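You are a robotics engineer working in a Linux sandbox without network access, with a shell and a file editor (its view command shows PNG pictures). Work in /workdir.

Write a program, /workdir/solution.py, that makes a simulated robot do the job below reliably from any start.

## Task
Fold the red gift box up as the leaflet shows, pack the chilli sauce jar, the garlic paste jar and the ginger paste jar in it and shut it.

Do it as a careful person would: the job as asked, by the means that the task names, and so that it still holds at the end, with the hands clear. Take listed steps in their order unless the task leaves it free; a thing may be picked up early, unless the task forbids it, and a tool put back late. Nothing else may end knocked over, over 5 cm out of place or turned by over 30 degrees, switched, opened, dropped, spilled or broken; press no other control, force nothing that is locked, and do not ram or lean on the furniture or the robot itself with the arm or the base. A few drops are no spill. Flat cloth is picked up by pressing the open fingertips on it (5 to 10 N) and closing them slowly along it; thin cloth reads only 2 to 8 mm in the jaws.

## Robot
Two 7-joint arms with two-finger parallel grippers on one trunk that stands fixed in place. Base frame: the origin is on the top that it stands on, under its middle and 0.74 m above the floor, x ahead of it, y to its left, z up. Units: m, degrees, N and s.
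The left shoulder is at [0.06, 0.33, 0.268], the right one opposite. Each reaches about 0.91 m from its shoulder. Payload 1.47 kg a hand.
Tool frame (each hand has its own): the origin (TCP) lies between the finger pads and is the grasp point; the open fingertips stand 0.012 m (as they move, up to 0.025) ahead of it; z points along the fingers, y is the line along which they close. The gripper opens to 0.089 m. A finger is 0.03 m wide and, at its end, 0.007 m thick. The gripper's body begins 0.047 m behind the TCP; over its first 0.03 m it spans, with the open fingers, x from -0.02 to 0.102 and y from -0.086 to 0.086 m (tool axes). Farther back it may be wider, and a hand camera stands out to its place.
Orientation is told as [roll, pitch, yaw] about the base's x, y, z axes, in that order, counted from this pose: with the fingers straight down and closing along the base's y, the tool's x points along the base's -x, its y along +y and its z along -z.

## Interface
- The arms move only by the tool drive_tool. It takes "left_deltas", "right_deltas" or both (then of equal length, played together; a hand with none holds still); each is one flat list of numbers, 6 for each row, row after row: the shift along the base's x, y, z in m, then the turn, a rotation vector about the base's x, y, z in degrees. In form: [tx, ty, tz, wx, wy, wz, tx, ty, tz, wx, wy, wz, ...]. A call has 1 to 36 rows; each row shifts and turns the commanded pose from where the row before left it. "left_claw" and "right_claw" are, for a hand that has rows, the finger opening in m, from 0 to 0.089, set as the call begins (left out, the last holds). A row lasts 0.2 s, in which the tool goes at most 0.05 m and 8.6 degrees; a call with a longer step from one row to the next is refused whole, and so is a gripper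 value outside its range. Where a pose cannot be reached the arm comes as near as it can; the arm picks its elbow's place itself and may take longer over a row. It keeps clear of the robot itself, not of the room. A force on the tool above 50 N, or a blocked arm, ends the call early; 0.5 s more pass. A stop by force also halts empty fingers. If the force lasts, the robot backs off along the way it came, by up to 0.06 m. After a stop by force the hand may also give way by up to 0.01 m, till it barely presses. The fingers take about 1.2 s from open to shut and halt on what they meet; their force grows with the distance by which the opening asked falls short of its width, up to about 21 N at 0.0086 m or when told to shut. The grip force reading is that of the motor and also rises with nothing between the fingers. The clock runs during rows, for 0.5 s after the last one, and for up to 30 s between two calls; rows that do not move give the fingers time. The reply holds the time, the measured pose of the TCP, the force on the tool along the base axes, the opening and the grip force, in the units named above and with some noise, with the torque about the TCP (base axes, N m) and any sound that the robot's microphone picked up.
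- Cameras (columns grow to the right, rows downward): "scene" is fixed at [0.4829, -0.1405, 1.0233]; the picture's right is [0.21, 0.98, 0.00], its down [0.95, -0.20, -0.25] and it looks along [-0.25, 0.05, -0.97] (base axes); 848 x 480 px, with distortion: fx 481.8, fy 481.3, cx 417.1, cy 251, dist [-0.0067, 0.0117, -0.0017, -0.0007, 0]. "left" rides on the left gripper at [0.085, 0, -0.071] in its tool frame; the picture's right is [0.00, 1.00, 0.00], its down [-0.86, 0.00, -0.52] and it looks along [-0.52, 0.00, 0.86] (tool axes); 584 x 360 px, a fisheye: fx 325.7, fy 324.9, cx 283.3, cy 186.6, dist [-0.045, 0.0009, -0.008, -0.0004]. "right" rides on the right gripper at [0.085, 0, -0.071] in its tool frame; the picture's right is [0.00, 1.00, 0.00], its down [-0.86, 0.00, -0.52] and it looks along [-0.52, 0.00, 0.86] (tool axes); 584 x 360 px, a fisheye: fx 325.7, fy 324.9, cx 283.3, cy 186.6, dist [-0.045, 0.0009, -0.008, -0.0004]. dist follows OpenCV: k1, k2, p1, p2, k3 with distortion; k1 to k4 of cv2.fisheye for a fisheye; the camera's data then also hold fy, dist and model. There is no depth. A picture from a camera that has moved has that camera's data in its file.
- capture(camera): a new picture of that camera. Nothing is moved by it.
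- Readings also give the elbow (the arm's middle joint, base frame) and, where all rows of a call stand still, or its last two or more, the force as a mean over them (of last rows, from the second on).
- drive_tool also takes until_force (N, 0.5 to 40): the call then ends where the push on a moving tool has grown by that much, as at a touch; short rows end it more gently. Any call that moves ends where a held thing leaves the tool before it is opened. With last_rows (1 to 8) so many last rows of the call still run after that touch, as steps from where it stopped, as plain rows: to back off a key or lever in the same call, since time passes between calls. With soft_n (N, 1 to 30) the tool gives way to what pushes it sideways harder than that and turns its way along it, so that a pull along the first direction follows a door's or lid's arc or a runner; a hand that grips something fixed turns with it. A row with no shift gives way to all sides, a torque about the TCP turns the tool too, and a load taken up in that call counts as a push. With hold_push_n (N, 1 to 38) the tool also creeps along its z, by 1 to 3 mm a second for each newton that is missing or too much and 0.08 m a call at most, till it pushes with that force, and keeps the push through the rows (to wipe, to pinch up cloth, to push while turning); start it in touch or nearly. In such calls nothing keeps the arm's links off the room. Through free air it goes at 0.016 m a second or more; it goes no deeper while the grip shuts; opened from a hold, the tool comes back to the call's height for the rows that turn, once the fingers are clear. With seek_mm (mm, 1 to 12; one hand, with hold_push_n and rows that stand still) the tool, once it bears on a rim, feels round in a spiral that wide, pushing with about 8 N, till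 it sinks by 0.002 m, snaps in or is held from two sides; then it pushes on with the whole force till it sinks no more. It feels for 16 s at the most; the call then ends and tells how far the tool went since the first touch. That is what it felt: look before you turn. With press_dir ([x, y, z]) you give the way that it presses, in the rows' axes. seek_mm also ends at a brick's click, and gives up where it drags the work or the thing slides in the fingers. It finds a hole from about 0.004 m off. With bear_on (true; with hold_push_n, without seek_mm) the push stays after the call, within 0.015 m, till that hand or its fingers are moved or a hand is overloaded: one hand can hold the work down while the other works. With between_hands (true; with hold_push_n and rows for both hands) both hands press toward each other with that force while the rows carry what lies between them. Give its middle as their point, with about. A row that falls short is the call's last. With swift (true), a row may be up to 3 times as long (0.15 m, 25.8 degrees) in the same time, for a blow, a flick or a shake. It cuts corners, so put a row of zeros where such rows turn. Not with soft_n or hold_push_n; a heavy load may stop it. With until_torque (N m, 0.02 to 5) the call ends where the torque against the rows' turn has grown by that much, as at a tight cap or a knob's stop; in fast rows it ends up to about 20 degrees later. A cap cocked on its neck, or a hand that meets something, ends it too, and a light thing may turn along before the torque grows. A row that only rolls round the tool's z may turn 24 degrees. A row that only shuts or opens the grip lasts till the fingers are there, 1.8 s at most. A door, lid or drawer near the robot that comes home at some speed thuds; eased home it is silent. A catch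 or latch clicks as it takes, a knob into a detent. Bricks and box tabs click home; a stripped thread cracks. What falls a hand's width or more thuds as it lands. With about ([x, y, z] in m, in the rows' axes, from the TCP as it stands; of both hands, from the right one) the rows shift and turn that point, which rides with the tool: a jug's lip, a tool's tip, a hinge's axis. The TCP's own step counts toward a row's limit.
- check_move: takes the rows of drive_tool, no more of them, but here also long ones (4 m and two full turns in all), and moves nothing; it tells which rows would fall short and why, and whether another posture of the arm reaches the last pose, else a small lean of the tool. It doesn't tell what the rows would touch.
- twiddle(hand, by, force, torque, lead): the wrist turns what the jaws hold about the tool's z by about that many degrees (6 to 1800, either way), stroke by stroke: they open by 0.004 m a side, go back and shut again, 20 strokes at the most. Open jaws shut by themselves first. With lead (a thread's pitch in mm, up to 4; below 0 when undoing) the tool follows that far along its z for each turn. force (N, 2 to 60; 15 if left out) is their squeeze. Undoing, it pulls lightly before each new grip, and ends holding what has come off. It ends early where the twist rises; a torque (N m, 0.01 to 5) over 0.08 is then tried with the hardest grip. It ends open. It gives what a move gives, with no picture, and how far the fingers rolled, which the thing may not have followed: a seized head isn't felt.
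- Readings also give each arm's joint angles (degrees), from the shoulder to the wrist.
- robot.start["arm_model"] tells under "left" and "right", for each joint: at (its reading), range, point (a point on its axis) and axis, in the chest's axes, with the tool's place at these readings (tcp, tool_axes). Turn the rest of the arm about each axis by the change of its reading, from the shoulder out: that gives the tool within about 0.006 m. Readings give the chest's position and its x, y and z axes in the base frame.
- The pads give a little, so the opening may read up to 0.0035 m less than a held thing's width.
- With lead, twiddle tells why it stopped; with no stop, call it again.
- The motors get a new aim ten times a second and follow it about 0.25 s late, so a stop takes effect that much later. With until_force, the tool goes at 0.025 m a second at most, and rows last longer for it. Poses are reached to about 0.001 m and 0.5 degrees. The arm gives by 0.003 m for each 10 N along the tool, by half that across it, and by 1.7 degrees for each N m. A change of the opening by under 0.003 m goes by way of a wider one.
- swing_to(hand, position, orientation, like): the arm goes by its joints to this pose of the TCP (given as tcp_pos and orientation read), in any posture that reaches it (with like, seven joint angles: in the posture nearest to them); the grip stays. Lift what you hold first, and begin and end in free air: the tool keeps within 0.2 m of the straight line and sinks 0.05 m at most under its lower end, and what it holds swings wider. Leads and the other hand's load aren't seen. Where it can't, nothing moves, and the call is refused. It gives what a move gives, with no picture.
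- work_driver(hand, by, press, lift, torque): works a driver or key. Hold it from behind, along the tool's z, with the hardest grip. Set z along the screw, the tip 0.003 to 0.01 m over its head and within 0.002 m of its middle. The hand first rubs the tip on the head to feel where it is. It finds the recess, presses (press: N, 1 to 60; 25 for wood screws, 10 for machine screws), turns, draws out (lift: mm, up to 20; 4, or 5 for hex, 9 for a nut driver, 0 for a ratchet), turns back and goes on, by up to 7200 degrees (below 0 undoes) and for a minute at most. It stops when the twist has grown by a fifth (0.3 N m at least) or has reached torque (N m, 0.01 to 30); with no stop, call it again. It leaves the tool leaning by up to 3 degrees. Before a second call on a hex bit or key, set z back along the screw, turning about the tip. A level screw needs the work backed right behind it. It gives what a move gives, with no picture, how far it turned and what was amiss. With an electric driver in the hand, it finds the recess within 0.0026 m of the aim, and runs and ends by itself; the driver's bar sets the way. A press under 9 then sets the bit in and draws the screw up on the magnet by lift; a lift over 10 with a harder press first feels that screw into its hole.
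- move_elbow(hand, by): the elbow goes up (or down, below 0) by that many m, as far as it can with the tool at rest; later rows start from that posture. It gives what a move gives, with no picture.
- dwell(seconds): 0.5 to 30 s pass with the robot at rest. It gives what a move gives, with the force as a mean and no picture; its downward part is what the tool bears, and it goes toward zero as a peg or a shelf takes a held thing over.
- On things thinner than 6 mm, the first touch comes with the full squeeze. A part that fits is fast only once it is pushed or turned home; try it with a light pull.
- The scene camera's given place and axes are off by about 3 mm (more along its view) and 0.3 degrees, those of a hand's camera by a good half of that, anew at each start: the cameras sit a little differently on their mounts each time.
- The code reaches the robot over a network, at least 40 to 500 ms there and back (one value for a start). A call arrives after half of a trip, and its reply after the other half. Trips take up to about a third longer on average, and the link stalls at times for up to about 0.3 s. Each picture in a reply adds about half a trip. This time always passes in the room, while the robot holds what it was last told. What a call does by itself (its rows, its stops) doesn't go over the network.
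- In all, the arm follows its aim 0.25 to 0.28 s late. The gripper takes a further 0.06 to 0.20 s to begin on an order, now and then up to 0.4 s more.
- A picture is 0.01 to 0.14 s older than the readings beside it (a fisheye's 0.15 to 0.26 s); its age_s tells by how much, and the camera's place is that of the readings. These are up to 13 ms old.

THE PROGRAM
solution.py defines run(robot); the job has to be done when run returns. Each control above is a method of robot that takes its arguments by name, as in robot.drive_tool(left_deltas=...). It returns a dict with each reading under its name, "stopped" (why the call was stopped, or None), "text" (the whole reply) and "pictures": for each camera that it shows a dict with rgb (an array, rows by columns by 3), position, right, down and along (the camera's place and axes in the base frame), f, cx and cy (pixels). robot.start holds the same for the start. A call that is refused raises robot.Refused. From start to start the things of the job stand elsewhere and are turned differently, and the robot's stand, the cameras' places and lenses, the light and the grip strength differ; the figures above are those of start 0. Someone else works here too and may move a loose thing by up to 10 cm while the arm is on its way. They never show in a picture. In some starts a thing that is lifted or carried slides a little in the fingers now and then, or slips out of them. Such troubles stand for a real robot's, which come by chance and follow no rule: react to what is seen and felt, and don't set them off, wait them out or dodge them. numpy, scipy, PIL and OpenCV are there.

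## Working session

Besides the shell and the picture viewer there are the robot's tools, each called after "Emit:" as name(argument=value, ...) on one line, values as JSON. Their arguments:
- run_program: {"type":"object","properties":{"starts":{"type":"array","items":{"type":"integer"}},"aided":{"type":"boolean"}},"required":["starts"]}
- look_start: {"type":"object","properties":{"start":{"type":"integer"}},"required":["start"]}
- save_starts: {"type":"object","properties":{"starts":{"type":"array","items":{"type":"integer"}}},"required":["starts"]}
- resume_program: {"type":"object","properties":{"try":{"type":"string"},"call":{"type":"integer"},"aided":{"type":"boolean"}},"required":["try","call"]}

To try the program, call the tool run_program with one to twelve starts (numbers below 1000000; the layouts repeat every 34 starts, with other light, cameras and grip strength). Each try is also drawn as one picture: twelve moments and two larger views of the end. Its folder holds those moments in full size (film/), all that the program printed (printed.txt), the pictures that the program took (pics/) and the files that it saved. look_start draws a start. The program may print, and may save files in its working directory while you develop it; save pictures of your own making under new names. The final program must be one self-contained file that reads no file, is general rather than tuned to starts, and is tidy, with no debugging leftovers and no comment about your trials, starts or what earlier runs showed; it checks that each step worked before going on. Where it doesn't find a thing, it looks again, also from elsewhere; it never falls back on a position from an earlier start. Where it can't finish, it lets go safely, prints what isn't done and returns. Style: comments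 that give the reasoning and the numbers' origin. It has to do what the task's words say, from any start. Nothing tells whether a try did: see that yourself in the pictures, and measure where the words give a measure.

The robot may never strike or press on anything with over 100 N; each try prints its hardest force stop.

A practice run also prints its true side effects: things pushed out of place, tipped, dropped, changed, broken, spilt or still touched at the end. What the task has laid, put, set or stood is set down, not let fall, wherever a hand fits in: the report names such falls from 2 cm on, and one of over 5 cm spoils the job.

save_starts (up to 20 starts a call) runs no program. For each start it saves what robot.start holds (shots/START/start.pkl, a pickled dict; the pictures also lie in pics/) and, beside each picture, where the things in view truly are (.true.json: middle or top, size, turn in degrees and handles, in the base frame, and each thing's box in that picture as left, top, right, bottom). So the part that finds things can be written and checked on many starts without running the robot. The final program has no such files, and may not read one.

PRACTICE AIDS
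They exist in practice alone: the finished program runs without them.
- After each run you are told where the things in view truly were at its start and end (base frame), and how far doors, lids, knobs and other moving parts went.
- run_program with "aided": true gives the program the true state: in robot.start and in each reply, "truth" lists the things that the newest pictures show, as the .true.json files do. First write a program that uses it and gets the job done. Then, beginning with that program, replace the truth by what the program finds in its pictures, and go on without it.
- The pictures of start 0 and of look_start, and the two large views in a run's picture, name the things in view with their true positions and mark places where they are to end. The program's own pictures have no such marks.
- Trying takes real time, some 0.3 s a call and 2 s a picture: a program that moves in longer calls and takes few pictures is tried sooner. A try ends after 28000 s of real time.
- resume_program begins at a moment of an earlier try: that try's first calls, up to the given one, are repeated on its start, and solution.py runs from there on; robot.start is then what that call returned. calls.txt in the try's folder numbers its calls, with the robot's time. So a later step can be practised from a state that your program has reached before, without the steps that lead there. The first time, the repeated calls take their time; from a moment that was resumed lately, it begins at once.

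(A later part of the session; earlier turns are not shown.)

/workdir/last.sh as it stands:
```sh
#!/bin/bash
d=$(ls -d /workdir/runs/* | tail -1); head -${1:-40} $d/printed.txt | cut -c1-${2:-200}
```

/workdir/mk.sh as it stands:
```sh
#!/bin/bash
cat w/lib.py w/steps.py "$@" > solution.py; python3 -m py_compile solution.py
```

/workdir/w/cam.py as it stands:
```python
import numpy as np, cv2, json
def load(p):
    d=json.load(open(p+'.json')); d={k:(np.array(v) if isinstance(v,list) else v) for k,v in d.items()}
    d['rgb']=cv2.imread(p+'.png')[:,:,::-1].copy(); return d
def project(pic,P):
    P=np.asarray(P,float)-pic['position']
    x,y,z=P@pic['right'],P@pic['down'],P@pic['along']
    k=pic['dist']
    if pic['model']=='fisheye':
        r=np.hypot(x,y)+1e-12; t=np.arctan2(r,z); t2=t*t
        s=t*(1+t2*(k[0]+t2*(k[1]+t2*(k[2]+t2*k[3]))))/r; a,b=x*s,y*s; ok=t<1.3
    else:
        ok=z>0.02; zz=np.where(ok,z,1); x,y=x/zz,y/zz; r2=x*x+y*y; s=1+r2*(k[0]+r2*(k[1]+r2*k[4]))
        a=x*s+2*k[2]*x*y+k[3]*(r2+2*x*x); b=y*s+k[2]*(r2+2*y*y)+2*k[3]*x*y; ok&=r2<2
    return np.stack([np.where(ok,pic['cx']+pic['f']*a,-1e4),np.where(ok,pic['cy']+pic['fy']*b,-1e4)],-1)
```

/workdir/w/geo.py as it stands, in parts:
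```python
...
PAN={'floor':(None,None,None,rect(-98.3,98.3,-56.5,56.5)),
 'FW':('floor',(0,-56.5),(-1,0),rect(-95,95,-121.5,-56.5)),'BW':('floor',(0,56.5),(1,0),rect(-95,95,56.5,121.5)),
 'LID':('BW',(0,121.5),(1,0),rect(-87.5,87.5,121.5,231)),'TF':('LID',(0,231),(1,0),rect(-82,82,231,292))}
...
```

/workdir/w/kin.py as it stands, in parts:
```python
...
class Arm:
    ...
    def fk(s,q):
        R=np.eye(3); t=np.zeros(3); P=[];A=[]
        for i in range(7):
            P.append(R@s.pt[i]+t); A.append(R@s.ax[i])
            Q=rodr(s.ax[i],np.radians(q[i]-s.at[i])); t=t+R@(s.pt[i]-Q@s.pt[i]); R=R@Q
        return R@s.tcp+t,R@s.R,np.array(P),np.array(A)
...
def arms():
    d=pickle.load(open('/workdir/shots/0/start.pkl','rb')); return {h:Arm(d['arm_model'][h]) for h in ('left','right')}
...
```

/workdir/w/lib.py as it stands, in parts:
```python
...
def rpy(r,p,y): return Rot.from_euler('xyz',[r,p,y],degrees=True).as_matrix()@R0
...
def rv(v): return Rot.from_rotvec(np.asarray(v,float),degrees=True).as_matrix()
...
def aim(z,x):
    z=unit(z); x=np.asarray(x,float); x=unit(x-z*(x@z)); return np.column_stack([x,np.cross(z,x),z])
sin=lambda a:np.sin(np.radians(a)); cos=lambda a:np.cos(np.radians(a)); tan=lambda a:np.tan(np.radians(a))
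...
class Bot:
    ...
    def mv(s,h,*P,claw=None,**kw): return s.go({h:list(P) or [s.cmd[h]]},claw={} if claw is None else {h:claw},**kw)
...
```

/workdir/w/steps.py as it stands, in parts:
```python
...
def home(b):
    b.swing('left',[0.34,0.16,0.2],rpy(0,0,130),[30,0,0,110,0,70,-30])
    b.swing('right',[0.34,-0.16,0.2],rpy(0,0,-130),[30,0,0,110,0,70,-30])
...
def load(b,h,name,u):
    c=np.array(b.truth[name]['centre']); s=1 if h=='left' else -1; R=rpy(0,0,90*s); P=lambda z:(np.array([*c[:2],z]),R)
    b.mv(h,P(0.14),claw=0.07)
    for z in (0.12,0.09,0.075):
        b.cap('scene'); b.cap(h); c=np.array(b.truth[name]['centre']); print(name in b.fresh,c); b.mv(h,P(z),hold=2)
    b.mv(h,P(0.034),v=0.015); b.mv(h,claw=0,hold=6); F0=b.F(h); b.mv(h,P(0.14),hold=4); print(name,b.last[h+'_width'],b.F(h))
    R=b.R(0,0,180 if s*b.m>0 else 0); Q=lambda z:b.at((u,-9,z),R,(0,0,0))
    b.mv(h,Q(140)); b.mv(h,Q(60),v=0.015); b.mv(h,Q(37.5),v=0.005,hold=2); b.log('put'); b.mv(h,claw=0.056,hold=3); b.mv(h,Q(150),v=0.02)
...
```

View /workdir/w/v.png

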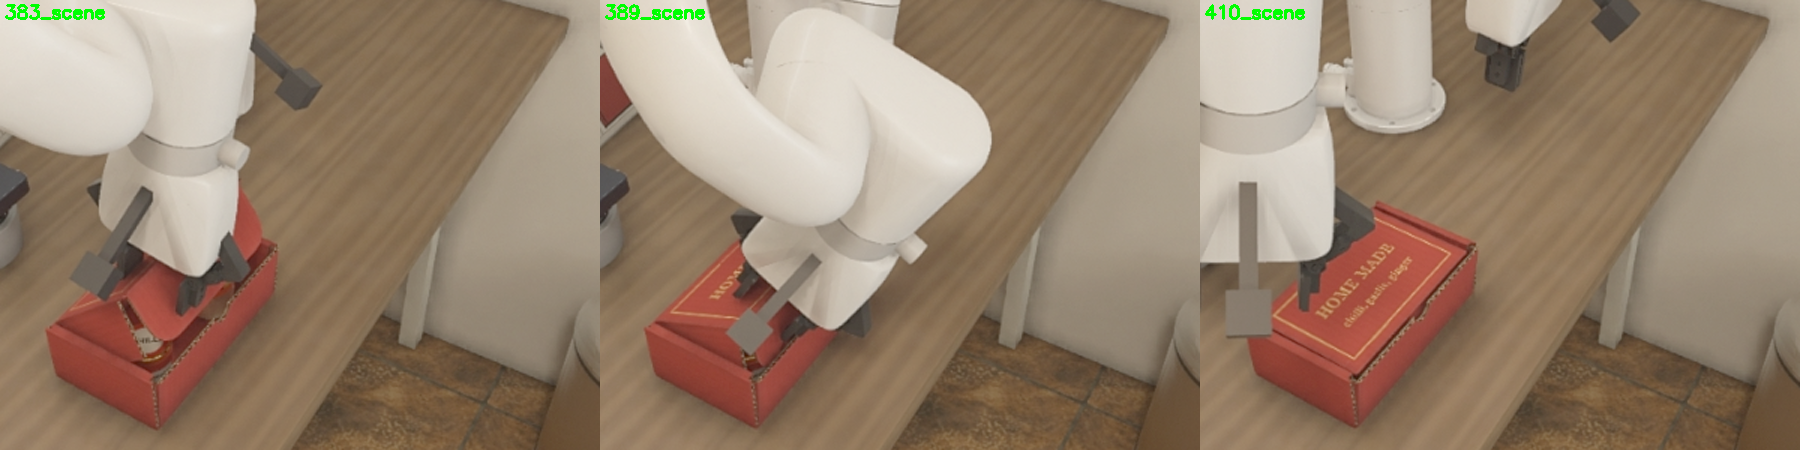

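```bash
cd /workdir && cat > w/truth.py <<'E'
import json,glob,numpy as np
def truth(n):
    T={}
    for f in sorted(glob.glob(f'/workdir/shots/{n}/pics/*.true.json')):
        d=json.load(open(f)); d=d if isinstance(d,list) else d.get('things',d)
        for x in d: T[x['name']]=x
    return T
E
python3 - <<'E'
import sys; sys.path.insert(0,'/workdir/w')
from truth import *
import pickle
names=set()
for n in range(34):
    T=truth(n); names|={k for k in T if 'gift box' not in k}
    g=T.get('red gift box',{}); d=pickle.load(open(f'/workdir/shots/{n}/start.pkl','rb'))
    f=lambda c:'%4.0f,%4.0f'%(c[0]*1000,c[1]*1000)
    print(n,f(g['centre']) if g else None,g.get('yaw'),'|',' '.join(k[:2]+':'+f(v['centre']) for k,v in sorted(T.items()) if 'gift box' not in k),'| cam',np.round(d['pictures']['scene']['position'],2))
print(names)
E
```

```text
0  251, -59 88.0 | ch:  97, 223 ga: 310, 214 gi: 270,-418 | cam [ 0.48 -0.14  1.02]
1   81,-163 -83.0 | ch: 363,-459 ga:  22,-480 gi: 184, 200 | cam [-0.27  0.35  0.8 ]
2  247,-183 73.0 | ch:  64, 182 ga: 176, 149 gi: 194,-553 | cam [0.29 0.03 1.04]
3  228, -85 73.0 | ch: 277, 185 ga: 101, 232 gi: 226,-417 | cam [0.43 0.12 1.01]
4  264, -21 99.0 | ch: 220, 286 ga: 348, 202 gi: 108,-225 | cam [ 0.66 -0.52  0.67]
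5  212, 105 91.0 | ch: 280, 383 ga: 350, 283 gi: 252,-320 | cam [ 0.69 -0.48  0.77]
6  284,-133 108.0 | ch: 285, 204 ga: 127, 213 gi: 308,-416 | cam [-0.1  -0.    0.78]
7  271, 104 108.0 | ch: 332, 442 ga: 227, 437 gi:  85,-189 | cam [ 0.64 -0.49  0.71]
8  210, 102 105.0 | ch: 237, 387 ga: 357, 287 gi: 132,-200 | cam [ 0.51 -0.57  0.6 ]
9  174, -34 51.0 | ch: 291, 341 ga: 342, 253 gi: 274,-328 | cam [ 0.44 -0.04  1.1 ]
10  259, -89 118.0 | ch: 340, 157 ga: 158, 197 gi: 171,-427 | cam [ 0.35 -0.22  1.06]
11  241, -53 81.0 | ch: 181, 286 ga: 329, 294 gi: 164,-561 | cam [ 0.79 -0.78  0.56]
12  219, -43 60.0 | ch: 256, 339 ga: 296, 213 gi: 280,-372 | cam [0.56 0.33 1.38]
13  186, -88 99.0 | ch: 287, 149 ga:  62, 118 gi: 198,-611 | cam [0.82 0.4  0.54]
14  233, 119 97.0 | ch: 304, 372 ga: -13, 450 gi:   9, -91 | cam [0.45 0.28 1.06]
15  185, 155 113.0 | ch: 303, 363 ga: 160, 538 gi: 104,-154 | cam [ 0.55 -0.39  0.71]
16  242,-114 70.0 | ch: 352, 127 ga: 287, 235 gi: 349,-325 | cam [-0.1  -0.    0.79]
17  271, -60 130.0 | ch: 130, 166 ga: 360, 249 gi: 193,-465 | cam [0.31 0.12 1.02]
18  242, 118 95.0 | ch: 293, 371 ga:  92, 541 gi: 239,-172 | cam [ 1.09 -0.86  1.09]
19  191,  81 96.0 | ch:  -5, 228 ga: 187, 428 gi:  64,-205 | cam [ 0.57 -0.48  0.7 ]
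20  163, -21 115.0 | ch: 228, 235 ga:  36, 223 gi: 226,-364 | cam [0.44 0.02 1.05]
21  246, 187 110.0 | ch: 264, 411 ga: 158, 532 gi: 199,-318 | cam [ 0.56 -0.62  0.72]
22  283,  22 78.0 | ch: 225, 300 ga:  29, 215 gi: 251,-313 | cam [0.35 0.1  1.04]
23  165,-139 57.0 | ch: 196, 246 ga: 261, 125 gi: 249,-393 | cam [ 0.47 -0.08  1.06]
24  239,-197 125.0 | ch: 200, 135 ga:  72, 169 gi: 273,-514 | cam [-0.1  -0.02  0.79]
25  260, -34 93.0 | ch: 269, 340 ga:  19, 179 gi:  51,-228 | cam [0.56 0.36 1.33]
26  184,  90 82.0 | ch: 289, 363 ga: 136, 468 gi: 209,-179 | cam [ 0.63 -0.49  0.67]
27  227, -56 119.0 | ch: 258, 222 ga: 220, 320 gi: 234,-360 | cam [0.49 0.32 1.35]
28  257,-137 82.0 | ch: 252, 204 ga:  77, 220 gi:  -4,-499 | cam [-0.11 -0.02  0.78]
29  272,-147 118.0 | ch: 234, 186 ga: 179, 261 gi: 274,-460 | cam [0.41 0.24 1.03]
30  228,-103 102.0 | ch: 291, 145 ga:  95, 178 gi: 272,-419 | cam [0.32 0.06 1.06]
31  216, 115 84.0 | ch: 356, 301 ga: 269, 414 gi: 331,-362 | cam [ 0.93 -0.9   0.8 ]
32  186, -85 75.0 | ch: 295, 238 ga: 195, 277 gi: 188,-426 | cam [ 0.8  -0.84  0.98]
33  259,   8 102.0 | ch: 113, 177 ga: 340, 270 gi: 300,-341 | cam [ 1.34 -1.36  1.47]
{'garlic paste jar', 'ginger paste jar', 'chilli sauce jar'}
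```

```bash
cd /workdir && cat > w/plan_view.py <<'E'
import sys; sys.path.insert(0,'/workdir/w')
from truth import *
exec(open('/workdir/w/geo.py').read())
tiles=[]
for n in range(34):
    T=truth(n); im=np.full((190,300,3),255,np.uint8)
    px=lambda p:np.round(np.stack([150-np.asarray(p)[...,1]*220,45+(np.asarray(p)[...,0])*220],-1)).astype(np.int32)
    g=T['red gift box']; Q=rv([0,0,g['yaw']])[:2,:2]
    for k,v in PAN.items(): cv2.fillPoly(im,[px(np.array(v[3])@Q.T/1000+g['centre'][:2])],(120,120,255) if k!='floor' else (60,60,200))
    for c,r in (((0.06,0.33),0.063),((0.06,-0.33),0.063),((-0.015,0),0.05)): cv2.circle(im,tuple(map(int,px(c))),int(r*220),(90,90,90),1)
    for k,v in T.items():
        if 'jar' in k: cv2.circle(im,tuple(map(int,px(v['centre'][:2]))),5,(0,150,0),-1)
    cv2.putText(im,str(n),(4,18),0,0.6,(0,0,0),2); cv2.line(im,(0,111),(300,111),(200,200,200)); im[:,0]=0; im[0]=0; tiles.append(im)
tiles+=[tiles[0]*0]*2
cv2.imwrite('/workdir/w/v.png',np.vstack([np.hstack(tiles[i:i+6]) for i in range(0,36,6)]))
E
python3 w/plan_view.py
```

```text
(no output)
```

View /workdir/w/v.png

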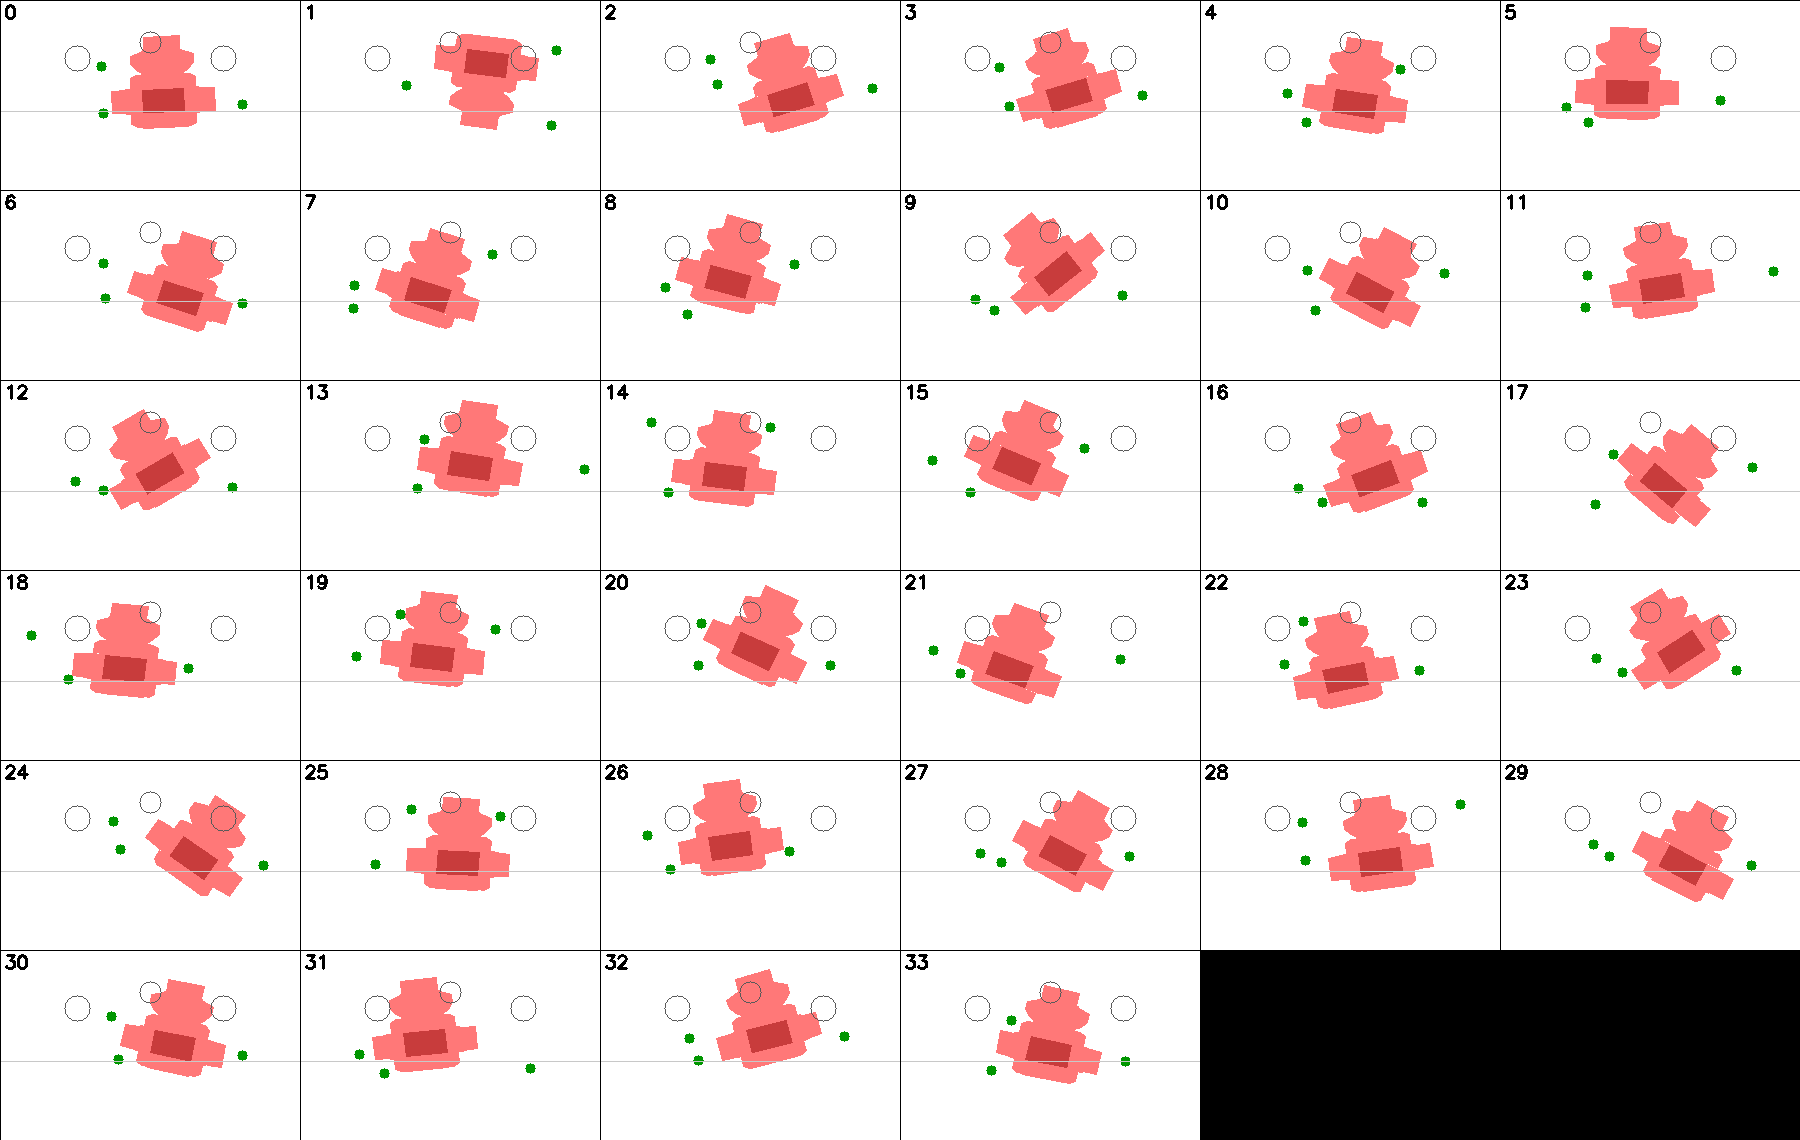

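```bash
cd /workdir && cat > w/rect4.py <<'E'
import sys,pickle; sys.path.insert(0,'/workdir/w')
from cam import *
tiles=[]; S=200
X,Y=np.meshgrid(np.arange(-0.35,0.55,1/S),np.arange(0.9,-0.9,-1/S),indexing='ij'); P=np.stack([X,Y,0*X],-1)
for n in range(34):
    d=pickle.load(open(f'/workdir/shots/{n}/start.pkl','rb')); im=None
    for c in ('scene','left','right'):
        pic=load(f'/workdir/shots/{n}/pics/000_{c}'); uv=project(pic,P).astype(np.float32)
        r=cv2.remap(pic['rgb'],uv[...,0],uv[...,1],1)
        im=r if im is None else np.where(im.any(2,keepdims=True),im,r)
    im=im[:,:,::-1].copy()
    for x in (0.3,0.4): im[int((x+.35)*S),::4]=(0,255,255)
    for y in (-0.6,0.5): im[::4,int((0.9-y)*S)]=(0,255,255)
    cv2.putText(im,str(n),(4,18),0,0.6,(0,255,0),2); im[:,0]=255; im[0]=255; tiles.append(im)
tiles+=[tiles[0]*0]
cv2.imwrite('/workdir/w/v.png',np.vstack([np.hstack(tiles[i:i+5]) for i in range(0,35,5)]))
E
python3 w/rect4.py
```

```text
(no output)
```

View /workdir/w/v.png

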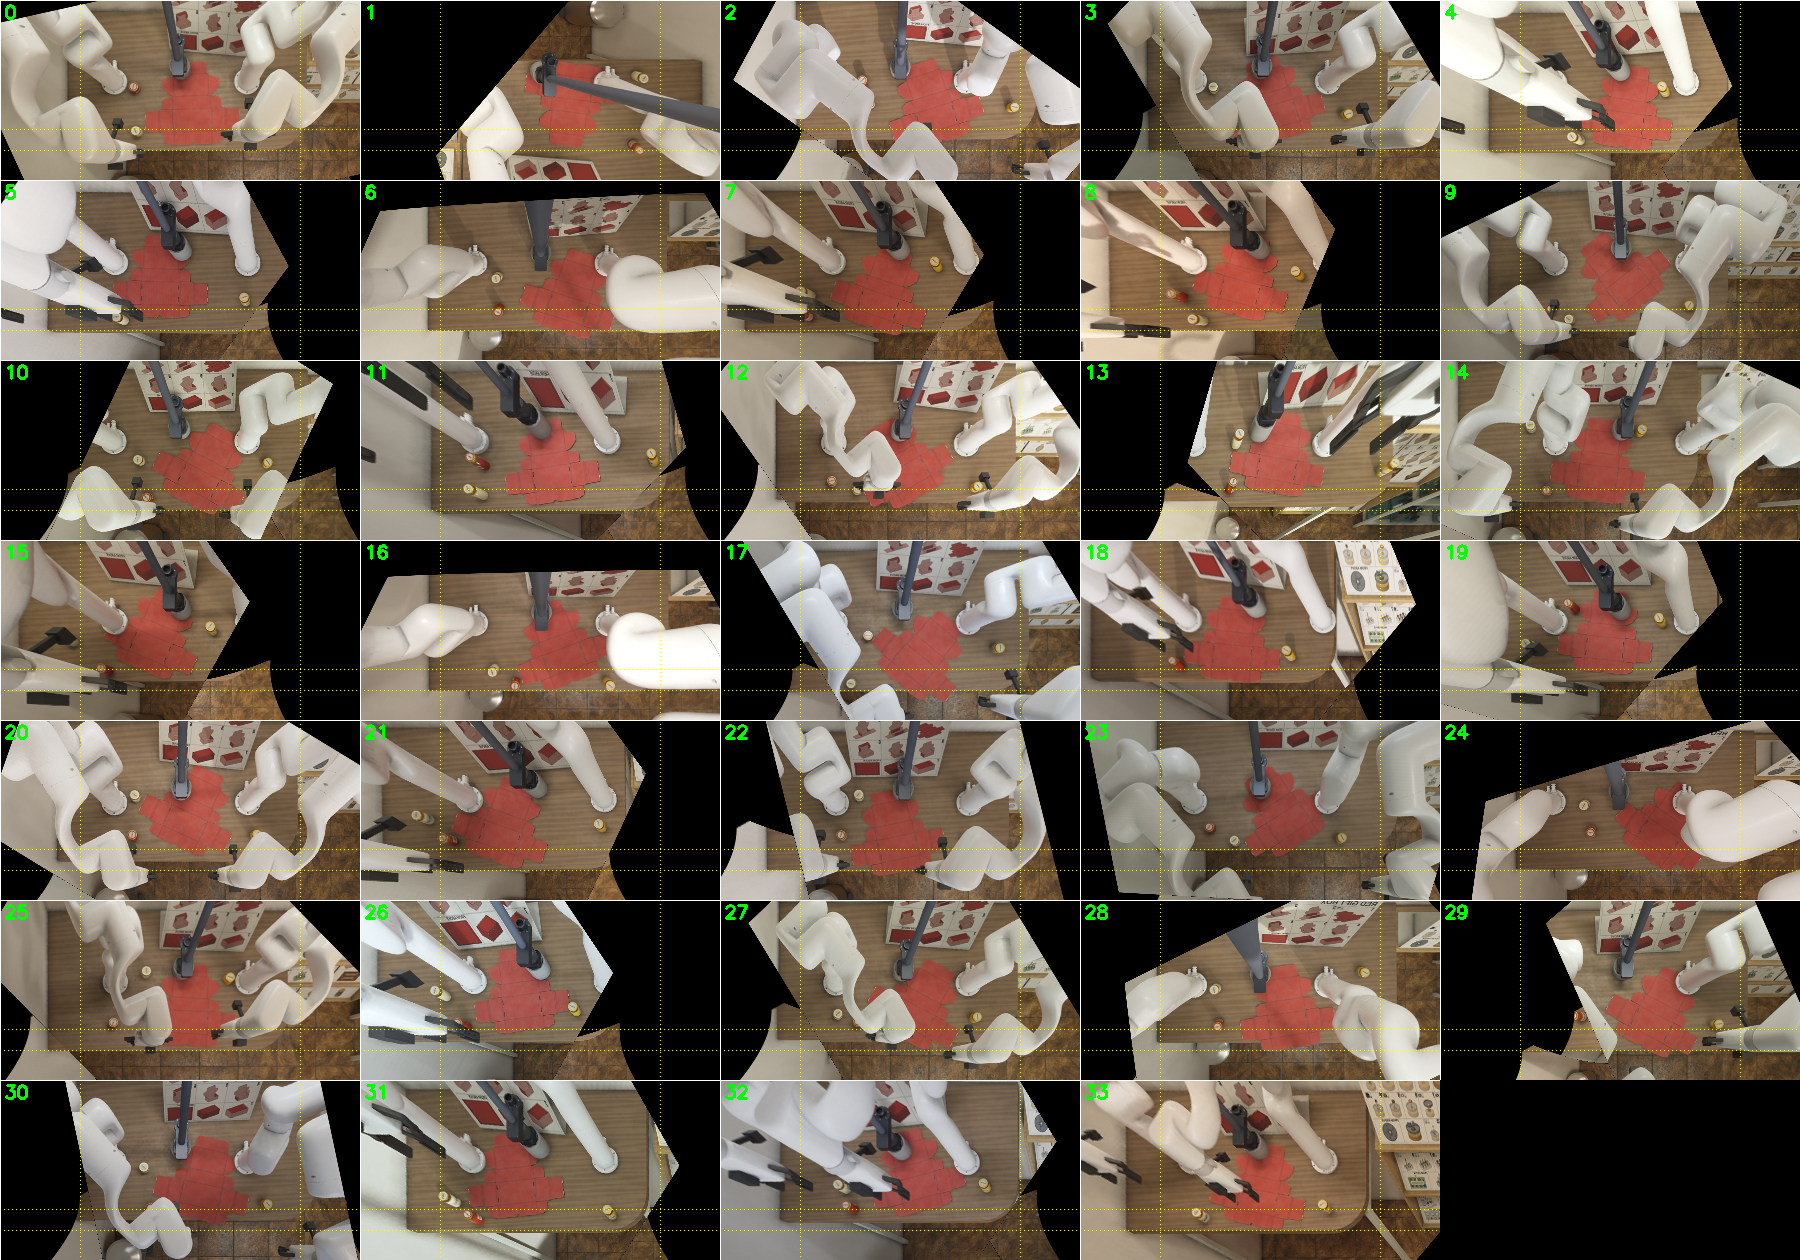

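```bash
cd /workdir
cat > w/jarview.py <<'E'
import sys; sys.path.insert(0,'/workdir/w')
from cam import *; from truth import *
tiles=[]
g=np.arange(-48,48)/1000*0.9; X,Y=np.meshgrid(g,g)
for n in range(0,34):
  for c in ('scene','left','right'):
    pic=load(f'/workdir/shots/{n}/pics/000_{c}')
    d=json.load(open(f'/workdir/shots/{n}/pics/000_{c}.true.json')); d=d if isinstance(d,list) else d['things']
    for t in d:
        if 'jar' in t['name']:
            uv=project(pic,np.stack([t['centre'][0]+Y,t['centre'][1]+X,0*X+0.04],-1)).astype(np.float32)
            im=cv2.remap(pic['rgb'],uv[...,0],uv[...,1],1)[:,:,::-1].copy(); cv2.putText(im,f'{n}{c[0]}',(2,11),0,0.4,(0,255,0),1); tiles.append(im)
print(len(tiles)); tiles=tiles[:144]
while len(tiles)%18: tiles.append(tiles[0]*0)
cv2.imwrite('/workdir/w/v.png',np.vstack([np.hstack(tiles[i:i+18]) for i in range(0,len(tiles),18)]))
E
python3 w/jarview.py; cat shots/0/pics/000_left.json | tr -d ' \n'; echo; python3 -c "
import pickle;d=pickle.load(open('shots/0/start.pkl','rb'));print(d.keys());print({k:v for k,v in d['pictures']['left'].items() if k!='rgb'});print(d['arm_model']['left'])"
```

```text
306
{"position":[0.3525,0.1493,0.3601],"right":[0.0013,1.0,0.0002],"down":[0.8562,-0.0011,0.5166],"along":[0.5166,-0.0005,-0.8562],"f":325.7,"cx":283.3,"cy":186.6,"fy":324.9,"dist":[-0.045,0.0009,-0.008,-0.0004],"model":"fisheye","age_s":0.187}
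dict_keys(['stopped', 'text', 'time_s', 'left_tcp_pos', 'left_orientation', 'left_wrist_force', 'left_ft_torque', 'left_width', 'left_grip_force', 'left_joint angles', 'left_elbow', 'right_tcp_pos', 'right_orientation', 'right_wrist_force', 'right_ft_torque', 'right_width', 'right_grip_force', 'right_joint angles', 'right_elbow', 'chest position', 'chest axes', 'pictures', 'arm_model'])
{'position': array([0.3525, 0.1493, 0.3601]), 'right': array([1.3e-03, 1.0e+00, 2.0e-04]), 'down': array([ 0.8562, -0.0011,  0.5166]), 'along': array([ 5.166e-01, -5.000e-04, -8.562e-01]), 'f': 325.7, 'cx': 283.3, 'cy': 186.6, 'fy': 324.9, 'dist': array([-0.045 ,  0.0009, -0.008 , -0.0004]), 'model': 'fisheye', 'age_s': 0.187}
{'at': [40.04, -11.97, -13.26, 119.05, -2.86, 72.63, -152.1], 'range': [[-175.0, 175.0], [-116.0, 118.0], [-175.0, 175.0], [-3.0, 181.0], [-175.0, 175.0], [-95.0, 178.0], [-175.0, 175.0]], 'point': [[0.06, 0.33, 0.0], [0.06, 0.33, 0.0], [0.0135, 0.3691, 0.2867], [0.0595, 0.3462, 0.2973], [0.3706, 0.1858, 0.2689], [0.3706, 0.1858, 0.2689], [0.4378, 0.1502, 0.1719]], 'axis': [[0.0, 0.0, -1.0], [0.6433, 0.7656, 0.0], [0.1588, -0.1334, -0.9783], [0.4543, 0.8896, -0.0476], [-0.8434, 0.4467, 0.2986], [0.468, 0.8837, 0.0], [0.0, 0.0, 1.0]], 'slides': [False, False, False, False, False, False, False], 'tcp': [0.4377, 0.1502, 0.0221], 'tool_axes': [[-1.0, 0.0002, 0.0], [0.0002, 1.0, 0.0], [0.0, 0.0, -1.0]]}
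```

View /workdir/w/v.png

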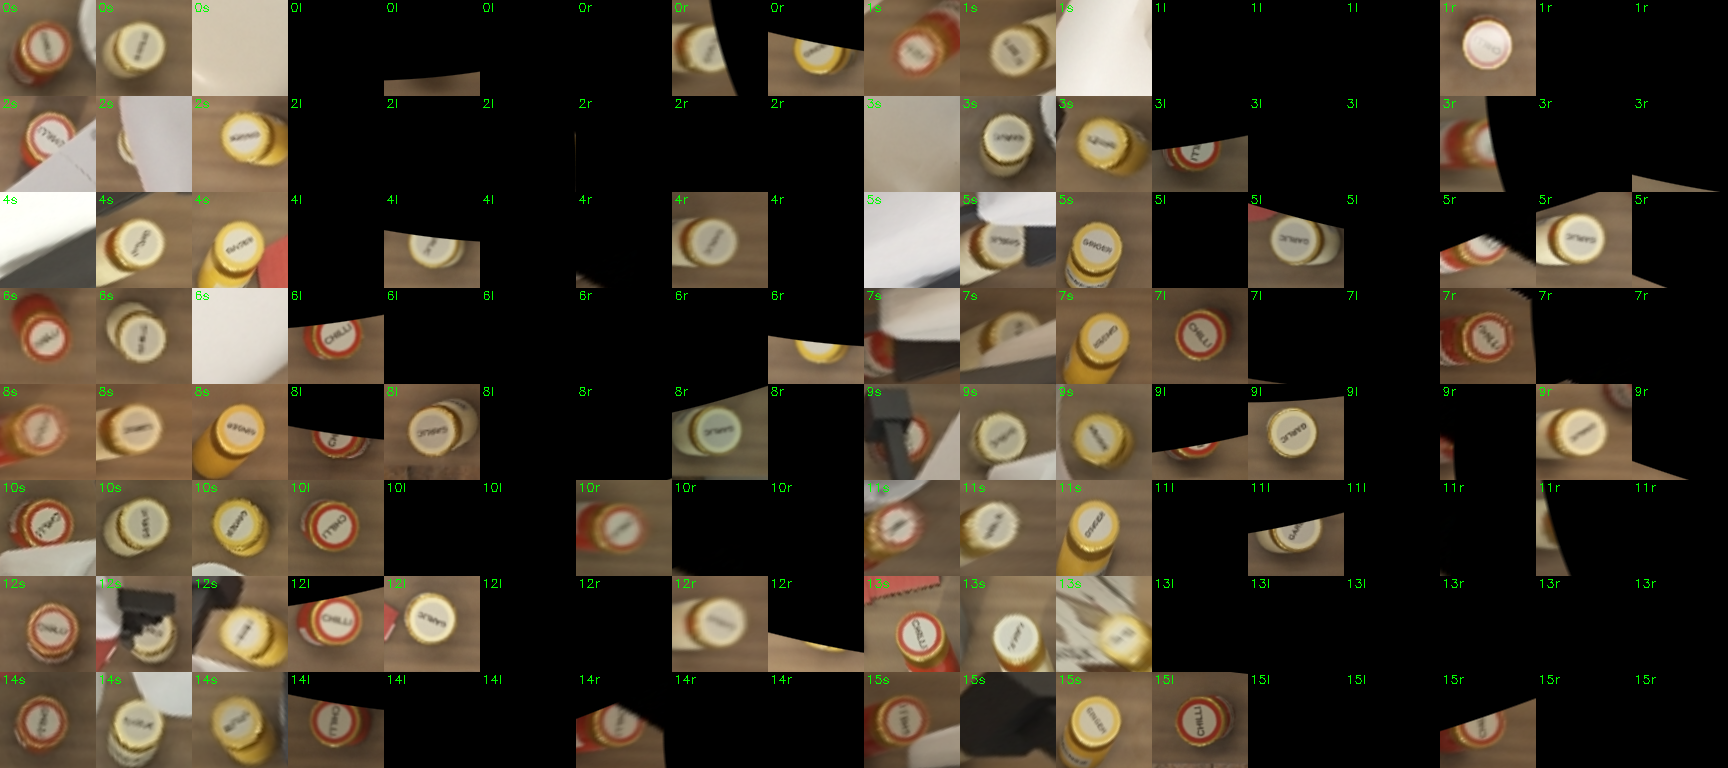

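```bash
cd /workdir && cat > w/e18.py <<'E'
def run(robot):
    b=Bot(robot); home(b); import time
    def rows(h,P):
        p,R=b.cmd[h]; o=[]
        for q,Q in P: o+=list(q-p)+list(Rot.from_matrix(Q@R.T).as_rotvec(degrees=True)); p,R=q,Q
        return [float(x) for x in o]
    def G(x,y,z,az,t):
        d=np.array([cos(az),sin(az),0]); return np.array([x,y,z]),aim(-(d*sin(t)+np.array([0,0,cos(t)])),d)
    seen=set()
    def chk(h,x,y,az,t):
        o=robot.check_move(**{h+'_deltas':rows(h,[G(x,y,0.1,az,t),G(x,y,0.034,az,t)])}); tx=o['text']
        key=''.join(c for c in tx if c.isalpha())
        if key not in seen: seen.add(key); print('TXT',(x,y,az,t),{k:v for k,v in o.items() if k!='text'},tx[:420])
        return '.' if 'short' not in tx or 'no row' in tx.lower() else 'X'
    for x,y,azs in ((0.268,0.345,(0,-90)),(0.23,0.345,(0,)),(0.2,0.345,(0,)),(0.097,0.223,(-30,-60,-90)),(-0.005,0.228,(-45,-75,-105)),(0.009,0.091,(-10,-45,-75)),(0.036,0.223,(-45,-75)),(0.092,0.541,(0,45,80)),(-0.004,0.499,(45,80,110))):
        print(x,y,*[f'{az}:'+''.join(chk('left',x,y,az,t) for t in (0,10,20,30,40)) for az in azs])
    b.mv('left',(np.array([0.42,0.36,0.25]),rpy(0,0,160)))
    for x,y,azs in ((0.097,0.223,(30,60,90)),(-0.005,0.228,(30,60,90)),(0.036,0.2,(30,60,90))):
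        print('R',x,y,*[f'{az}:'+''.join(chk('right',x,y,az,t) for t in (0,10,20,30,40)) for az in azs])
E
./mk.sh w/e18.py; python3 - <<'E'
import sys; sys.path.insert(0,'/workdir/w')
from kin import *
a=arms()['left']
for j4 in (150,160,165,170,175,181):
    P=a.fk([0,0,0,j4,0,0,0])[2]; print(j4,np.linalg.norm(P[4]-P[0]).round(3))
E
```

```text
150 0.293
160 0.242
165 0.217
170 0.191
175 0.165
181 0.134
```

Emit:
run_program(starts=[0])

```text
start 0: the program crashed; ended at 19 s after 108 calls; force stops 0; side effects: none; picture: runs/050_start0/film.png
truly, at the start (base frame, m): red gift box middle [0.251, -0.059, 0.002], turned 88.0 degrees; chilli sauce jar middle [0.097, 0.223, 0.02], turned 16.0 degrees; red gift box inside top [0.247, -0.058, 0.003], turned 88.0 degrees; garlic paste jar middle [0.31, 0.214, 0.02], turned 159.0 degrees; ginger paste jar middle [0.27, -0.418, 0.02], turned 119.0 degrees; red gift box right front ear middle [0.344, 0.058, 0.002], turned to -0.0 degrees (shut 90.0, open 0.0); red gift box left front ear middle [0.334, -0.182, 0.002], turned to -0.0 degrees (shut 90.0, open 0.0); red gift box right inner wall middle [0.26, 0.143, 0.002], turned to 0.0 degrees (shut 90.0, open 0.0); red gift box left inner wall middle [0.242, -0.261, 0.002], turned to 0.0 degrees (shut 90.0, open 0.0); red gift box left wall top middle [0.244, -0.225, 0.002], turned to 0.0 degrees (shut 90.0, open 0.0); red gift box right wall top middle [0.258, 0.108, 0.002], turned to 0.0 degrees (shut 90.0, open 0.0); red gift box left outer wall middle [0.245, -0.189, 0.002], turned to -0.0 degrees (shut 90.0, open 0.0); red gift box right outer wall middle [0.257, 0.072, 0.002], turned to -0.0 degrees (shut 90.0, open 0.0); red gift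 box front wall middle [0.34, -0.062, 0.002], turned to 0.0 degrees (shut 90.0, open 0.0); red gift box left back ear middle [0.158, -0.175, 0.002], turned to 0.0 degrees (shut 90.0, open 0.0); red gift box right back ear middle [0.169, 0.065, 0.002], turned to 0.0 degrees (shut 90.0, open 0.0)
truly, at the end (base frame, m): red gift box middle [0.251, -0.059, 0.002], turned 88.0 degrees; chilli sauce jar middle [0.097, 0.223, 0.02], turned 16.0 degrees; red gift box inside top [0.247, -0.058, 0.003], turned 88.0 degrees; garlic paste jar middle [0.31, 0.214, 0.02], turned 159.0 degrees; ginger paste jar middle [0.27, -0.418, 0.02], turned 119.0 degrees; red gift box left front ear middle [0.334, -0.182, 0.002], turned to -0.0 degrees (shut 90.0, open 0.0); red gift box front wall middle [0.34, -0.062, 0.002], turned to 0.0 degrees (shut 90.0, open 0.0); red gift box left outer wall middle [0.245, -0.189, 0.002], turned to -0.0 degrees (shut 90.0, open 0.0); red gift box left wall top middle [0.244, -0.225, 0.002], turned to 0.0 degrees (shut 90.0, open 0.0); red gift box left inner wall middle [0.242, -0.261, 0.002], turned to 0.0 degrees (shut 90.0, open 0.0); red gift box left back ear middle [0.158, -0.175, 0.002], turned to 0.0 degrees (shut 90.0, open 0.0); red gift box back wall middle [0.162, -0.055, 0.002], turned to -0.0 degrees (shut 90.0, open 0.0); red gift box right front ear middle [0.344, 0.058, 0.002], turned to -0.0 degrees (shut 90.0, open 0.0); red gift box right outer wall middle [0.257, 0.072, 0.002], turned to -0.0 degrees (shut 90.0, open 0.0); red gift box left lid wing middle [0.07, -0.162, 0.002], turned to 0.0 degrees (shut 90.0, open 0.0); red gift box right wall top middle [0.258, 0.108, 0.002], turned to 0.0 degrees (shut 90.0, open 0.0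)
truly, parts that move: red gift box right front ear turns from 90 (shut) to 0 (open) degrees: -0 at the start, -0 to -0 on the way, -0 at the end; red gift box left front ear turns from 90 (shut) to 0 (open) degrees: -0 at the start, -0 to -0 on the way, -0 at the end; red gift box right inner wall turns from 90 (shut) to 0 (open) degrees: 0 at the start, 0 to 0 on the way, 0 at the end; red gift box left inner wall turns from 90 (shut) to 0 (open) degrees: 0 at the start, 0 to 0 on the way, 0 at the end; red gift box left wall top turns from 90 (shut) to 0 (open) degrees: 0 at the start, 0 to 0 on the way, 0 at the end; red gift box right wall top turns from 90 (shut) to 0 (open) degrees: 0 at the start, 0 to 0 on the way, 0 at the end; red gift box left outer wall turns from 90 (shut) to 0 (open) degrees: -0 at the start, -0 to -0 on the way, -0 at the end; red gift box right outer wall turns from 90 (shut) to 0 (open) degrees: -0 at the start, -0 to -0 on the way, -0 at the end
o clear posture reaches the last pose from here; it does with the tool turned by [24.0, -14.0, -10.0] degrees about the base axes)
TXT (0.097, 0.223, -60, 0) {'stopped': None, 'left hand would fall short': 'row 1, 2 (row 1: joint 2, 4 at its end (1 is at the shoulder); short by 0.032 m and 1.0 degrees; no clear posture reaches the last pose from here; it does with the tool turned by [4.0, 14.0, 0.0] degrees about the base axes)', 'pictures': {}} left hand would fall short: row 1, 2 (row 1: joint 2, 4 at its end (1 is at the shoulder); short by 0.032 m and 1.0 degrees; no clear posture reaches the last pose from here; it does with the tool turned by [4.0, 14.0, 0.0] degrees about the base axes)
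0.097 0.223 -30:XXXXX -60:XX... -90:XX...
TXT (-0.005, 0.228, -75, 0) {'stopped': None, 'left hand would fall short': "row 1, 2 (row 1: the arm would meet the robot's body; short by 0.132 m and 9.0 degrees; another posture of the arm reaches the last pose)", 'pictures': {}} left hand would fall short: row 1, 2 (row 1: the arm would meet the robot's body; short by 0.132 m and 9.0 degrees; another posture of the arm reaches the last pose)
-0.005 0.228 -45:XXXXX -75:XX... -105:XX...
0.009 0.091 -10:XXXXX -45:XXXXX -75:XXXXX
0.036 0.223 -45:XXXXX -75:XX...
0.092 0.541 0:..... 45:..... 80:.....
-0.004 0.499 45:XXXXX 80:XXXXX 110:XXXXX
Traceback (most recent call last):
  File "solution.py", line 387, in run
    b.mv('left',(np.array([0.42,0.36,0.25]),rpy(0,0,160)))
    ~~~~^^^^^^^^^^^^^^^^^^^^^^^^^^^^^^^^^^^^^^^^^^^^^^^^^^
  File "solution.py", line 59, in mv
    def mv(s,h,*P,claw=None,**kw): return s.go({h:list(P) or [s.cmd[h]]},claw={} if claw is None else {h:claw},**kw)
                                          ~~~~^^^^^^^^^^^^^^^^^^^^^^^^^^^^^^^^^^^^^^^^^^^^^^^^^^^^^^^^^^^^^^^^^^^^^^
  File "solution.py", line 57, in go
    if e>0.007+0.0007*np.linalg.norm(s.F(h)): print('SHORT',h,np.round(s.pose(h)[0]-cur[h][0],4),s.last[h+'_joint angles'],o['text'].split('chest axes')[-1][64:400])
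                                     ~~~^^^
  File "solution.py", line 64, in F
    def F(s,h): return np.linalg.inv(s.B)@np.array(s.last.get(h+'_mean force',s.last[h+'_wrist_force']))
                                     ^^^
AttributeError: 'Bot' object has no attribute 'B'
```

```bash
cd /workdir && ./last.sh 30 700
```

```text
TXT (0.268, 0.345, 0, 0) {'stopped': None, 'every row is in reach': '', 'pictures': {}} every row is in reach
0.268 0.345 0:..... -90:.....
TXT (0.23, 0.345, 0, 0) {'stopped': None, 'left hand would fall short': 'row 2 (row 2: joint 2, 4 at its end (1 is at the shoulder); short by 0.009 m and 0.0 degrees; another posture of the arm reaches the last pose)', 'pictures': {}} left hand would fall short: row 2 (row 2: joint 2, 4 at its end (1 is at the shoulder); short by 0.009 m and 0.0 degrees; another posture of the arm reaches the last pose)
0.23 0.345 0:X....
0.2 0.345 0:X....
TXT (0.097, 0.223, -30, 0) {'stopped': None, 'left hand would fall short': 'row 1, 2 (row 1: joint 2, 4 at its end (1 is at the shoulder); short by 0.032 m and 2.0 degrees; no clear posture reaches the last pose from here)', 'pictures': {}} left hand would fall short: row 1, 2 (row 1: joint 2, 4 at its end (1 is at the shoulder); short by 0.032 m and 2.0 degrees; no clear posture reaches the last pose from here)
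TXT (0.097, 0.223, -30, 10) {'stopped': None, 'left hand would fall short': "row 1, 2 (row 1: the arm would meet the robot's body; short by 0.007 m and 1.0 degrees; no clear posture reaches the last pose from here)", 'pictures': {}} left hand would fall short: row 1, 2 (row 1: the arm would meet the robot's body; short by 0.007 m and 1.0 degrees; no clear posture reaches the last pose from here)
TXT (0.097, 0.223, -30, 20) {'stopped': None, 'left hand would fall short': "row 2 (row 2: the arm would meet the robot's body; short by 0.067 m and 0.0 degrees; no clear posture reaches the last pose from here; it does with the tool turned by [24.0, -14.0, -10.0] degrees about the base axes)", 'pictures': {}} left hand would fall short: row 2 (row 2: the arm would meet the robot's body; short by 0.067 m and 0.0 degrees; no clear posture reaches the last pose from here; it does with the tool turned by [24.0, -14.0, -10.0] degrees about the base axes)
TXT (0.097, 0.223, -60, 0) {'stopped': None, 'left hand would fall short': 'row 1, 2 (row 1: joint 2, 4 at its end (1 is at the shoulder); short by 0.032 m and 1.0 degrees; no clear posture reaches the last pose from here; it does with the tool turned by [4.0, 14.0, 0.0] degrees about the base axes)', 'pictures': {}} left hand would fall short: row 1, 2 (row 1: joint 2, 4 at its end (1 is at the shoulder); short by 0.032 m and 1.0 degrees; no clear posture reaches the last pose from here; it does with the tool turned by [4.0, 14.0, 0.0] degrees about the base axes)
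0.097 0.223 -30:XXXXX -60:XX... -90:XX...
TXT (-0.005, 0.228, -75, 0) {'stopped': None, 'left hand would fall short': "row 1, 2 (row 1: the arm would meet the robot's body; short by 0.132 m and 9.0 degrees; another posture of the arm reaches the last pose)", 'pictures': {}} left hand would fall short: row 1, 2 (row 1: the arm would meet the robot's body; short by 0.132 m and 9.0 degrees; another posture of the arm reaches the last pose)
-0.005 0.228 -45:XXXXX -75:XX... -105:XX...
0.009 0.091 -10:XXXXX -45:XXXXX -75:XXXXX
0.036 0.223 -45:XXXXX -75:XX...
0.092 0.541 0:..... 45:..... 80:.....
-0.004 0.499 45:XXXXX 80:XXXXX 110:XXXXX
Traceback (most recent call last):
  File "solution.py", line 387, in run
    b.mv('left',(np.array([0.42,0.36,0.25]),rpy(0,0,160)))
    ~~~~^^^^^^^^^^^^^^^^^^^^^^^^^^^^^^^^^^^^^^^^^^^^^^^^^^
  File "solution.py", line 59, in mv
    def mv(s,h,*P,claw=None,**kw): return s.go({h:list(P) or [s.cmd[h]]},claw={} if claw is None else {h:claw},**kw)
                                          ~~~~^^^^^^^^^^^^^^^^^^^^^^^^^^^^^^^^^^^^^^^^^^^^^^^^^^^^^^^^^^^^^^^^^^^^^^
  File "solution.py", line 57, in go
    if e>0.007+0.0007*np.linalg.norm(s.F(h)): print('SHORT',h,np.round(s.pose(h)[0]-cur[h][0],4),s.last[h+'_joint angles'],o['text'].split('chest axes')[-1][64:400])
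                                     ~~~^^^
```

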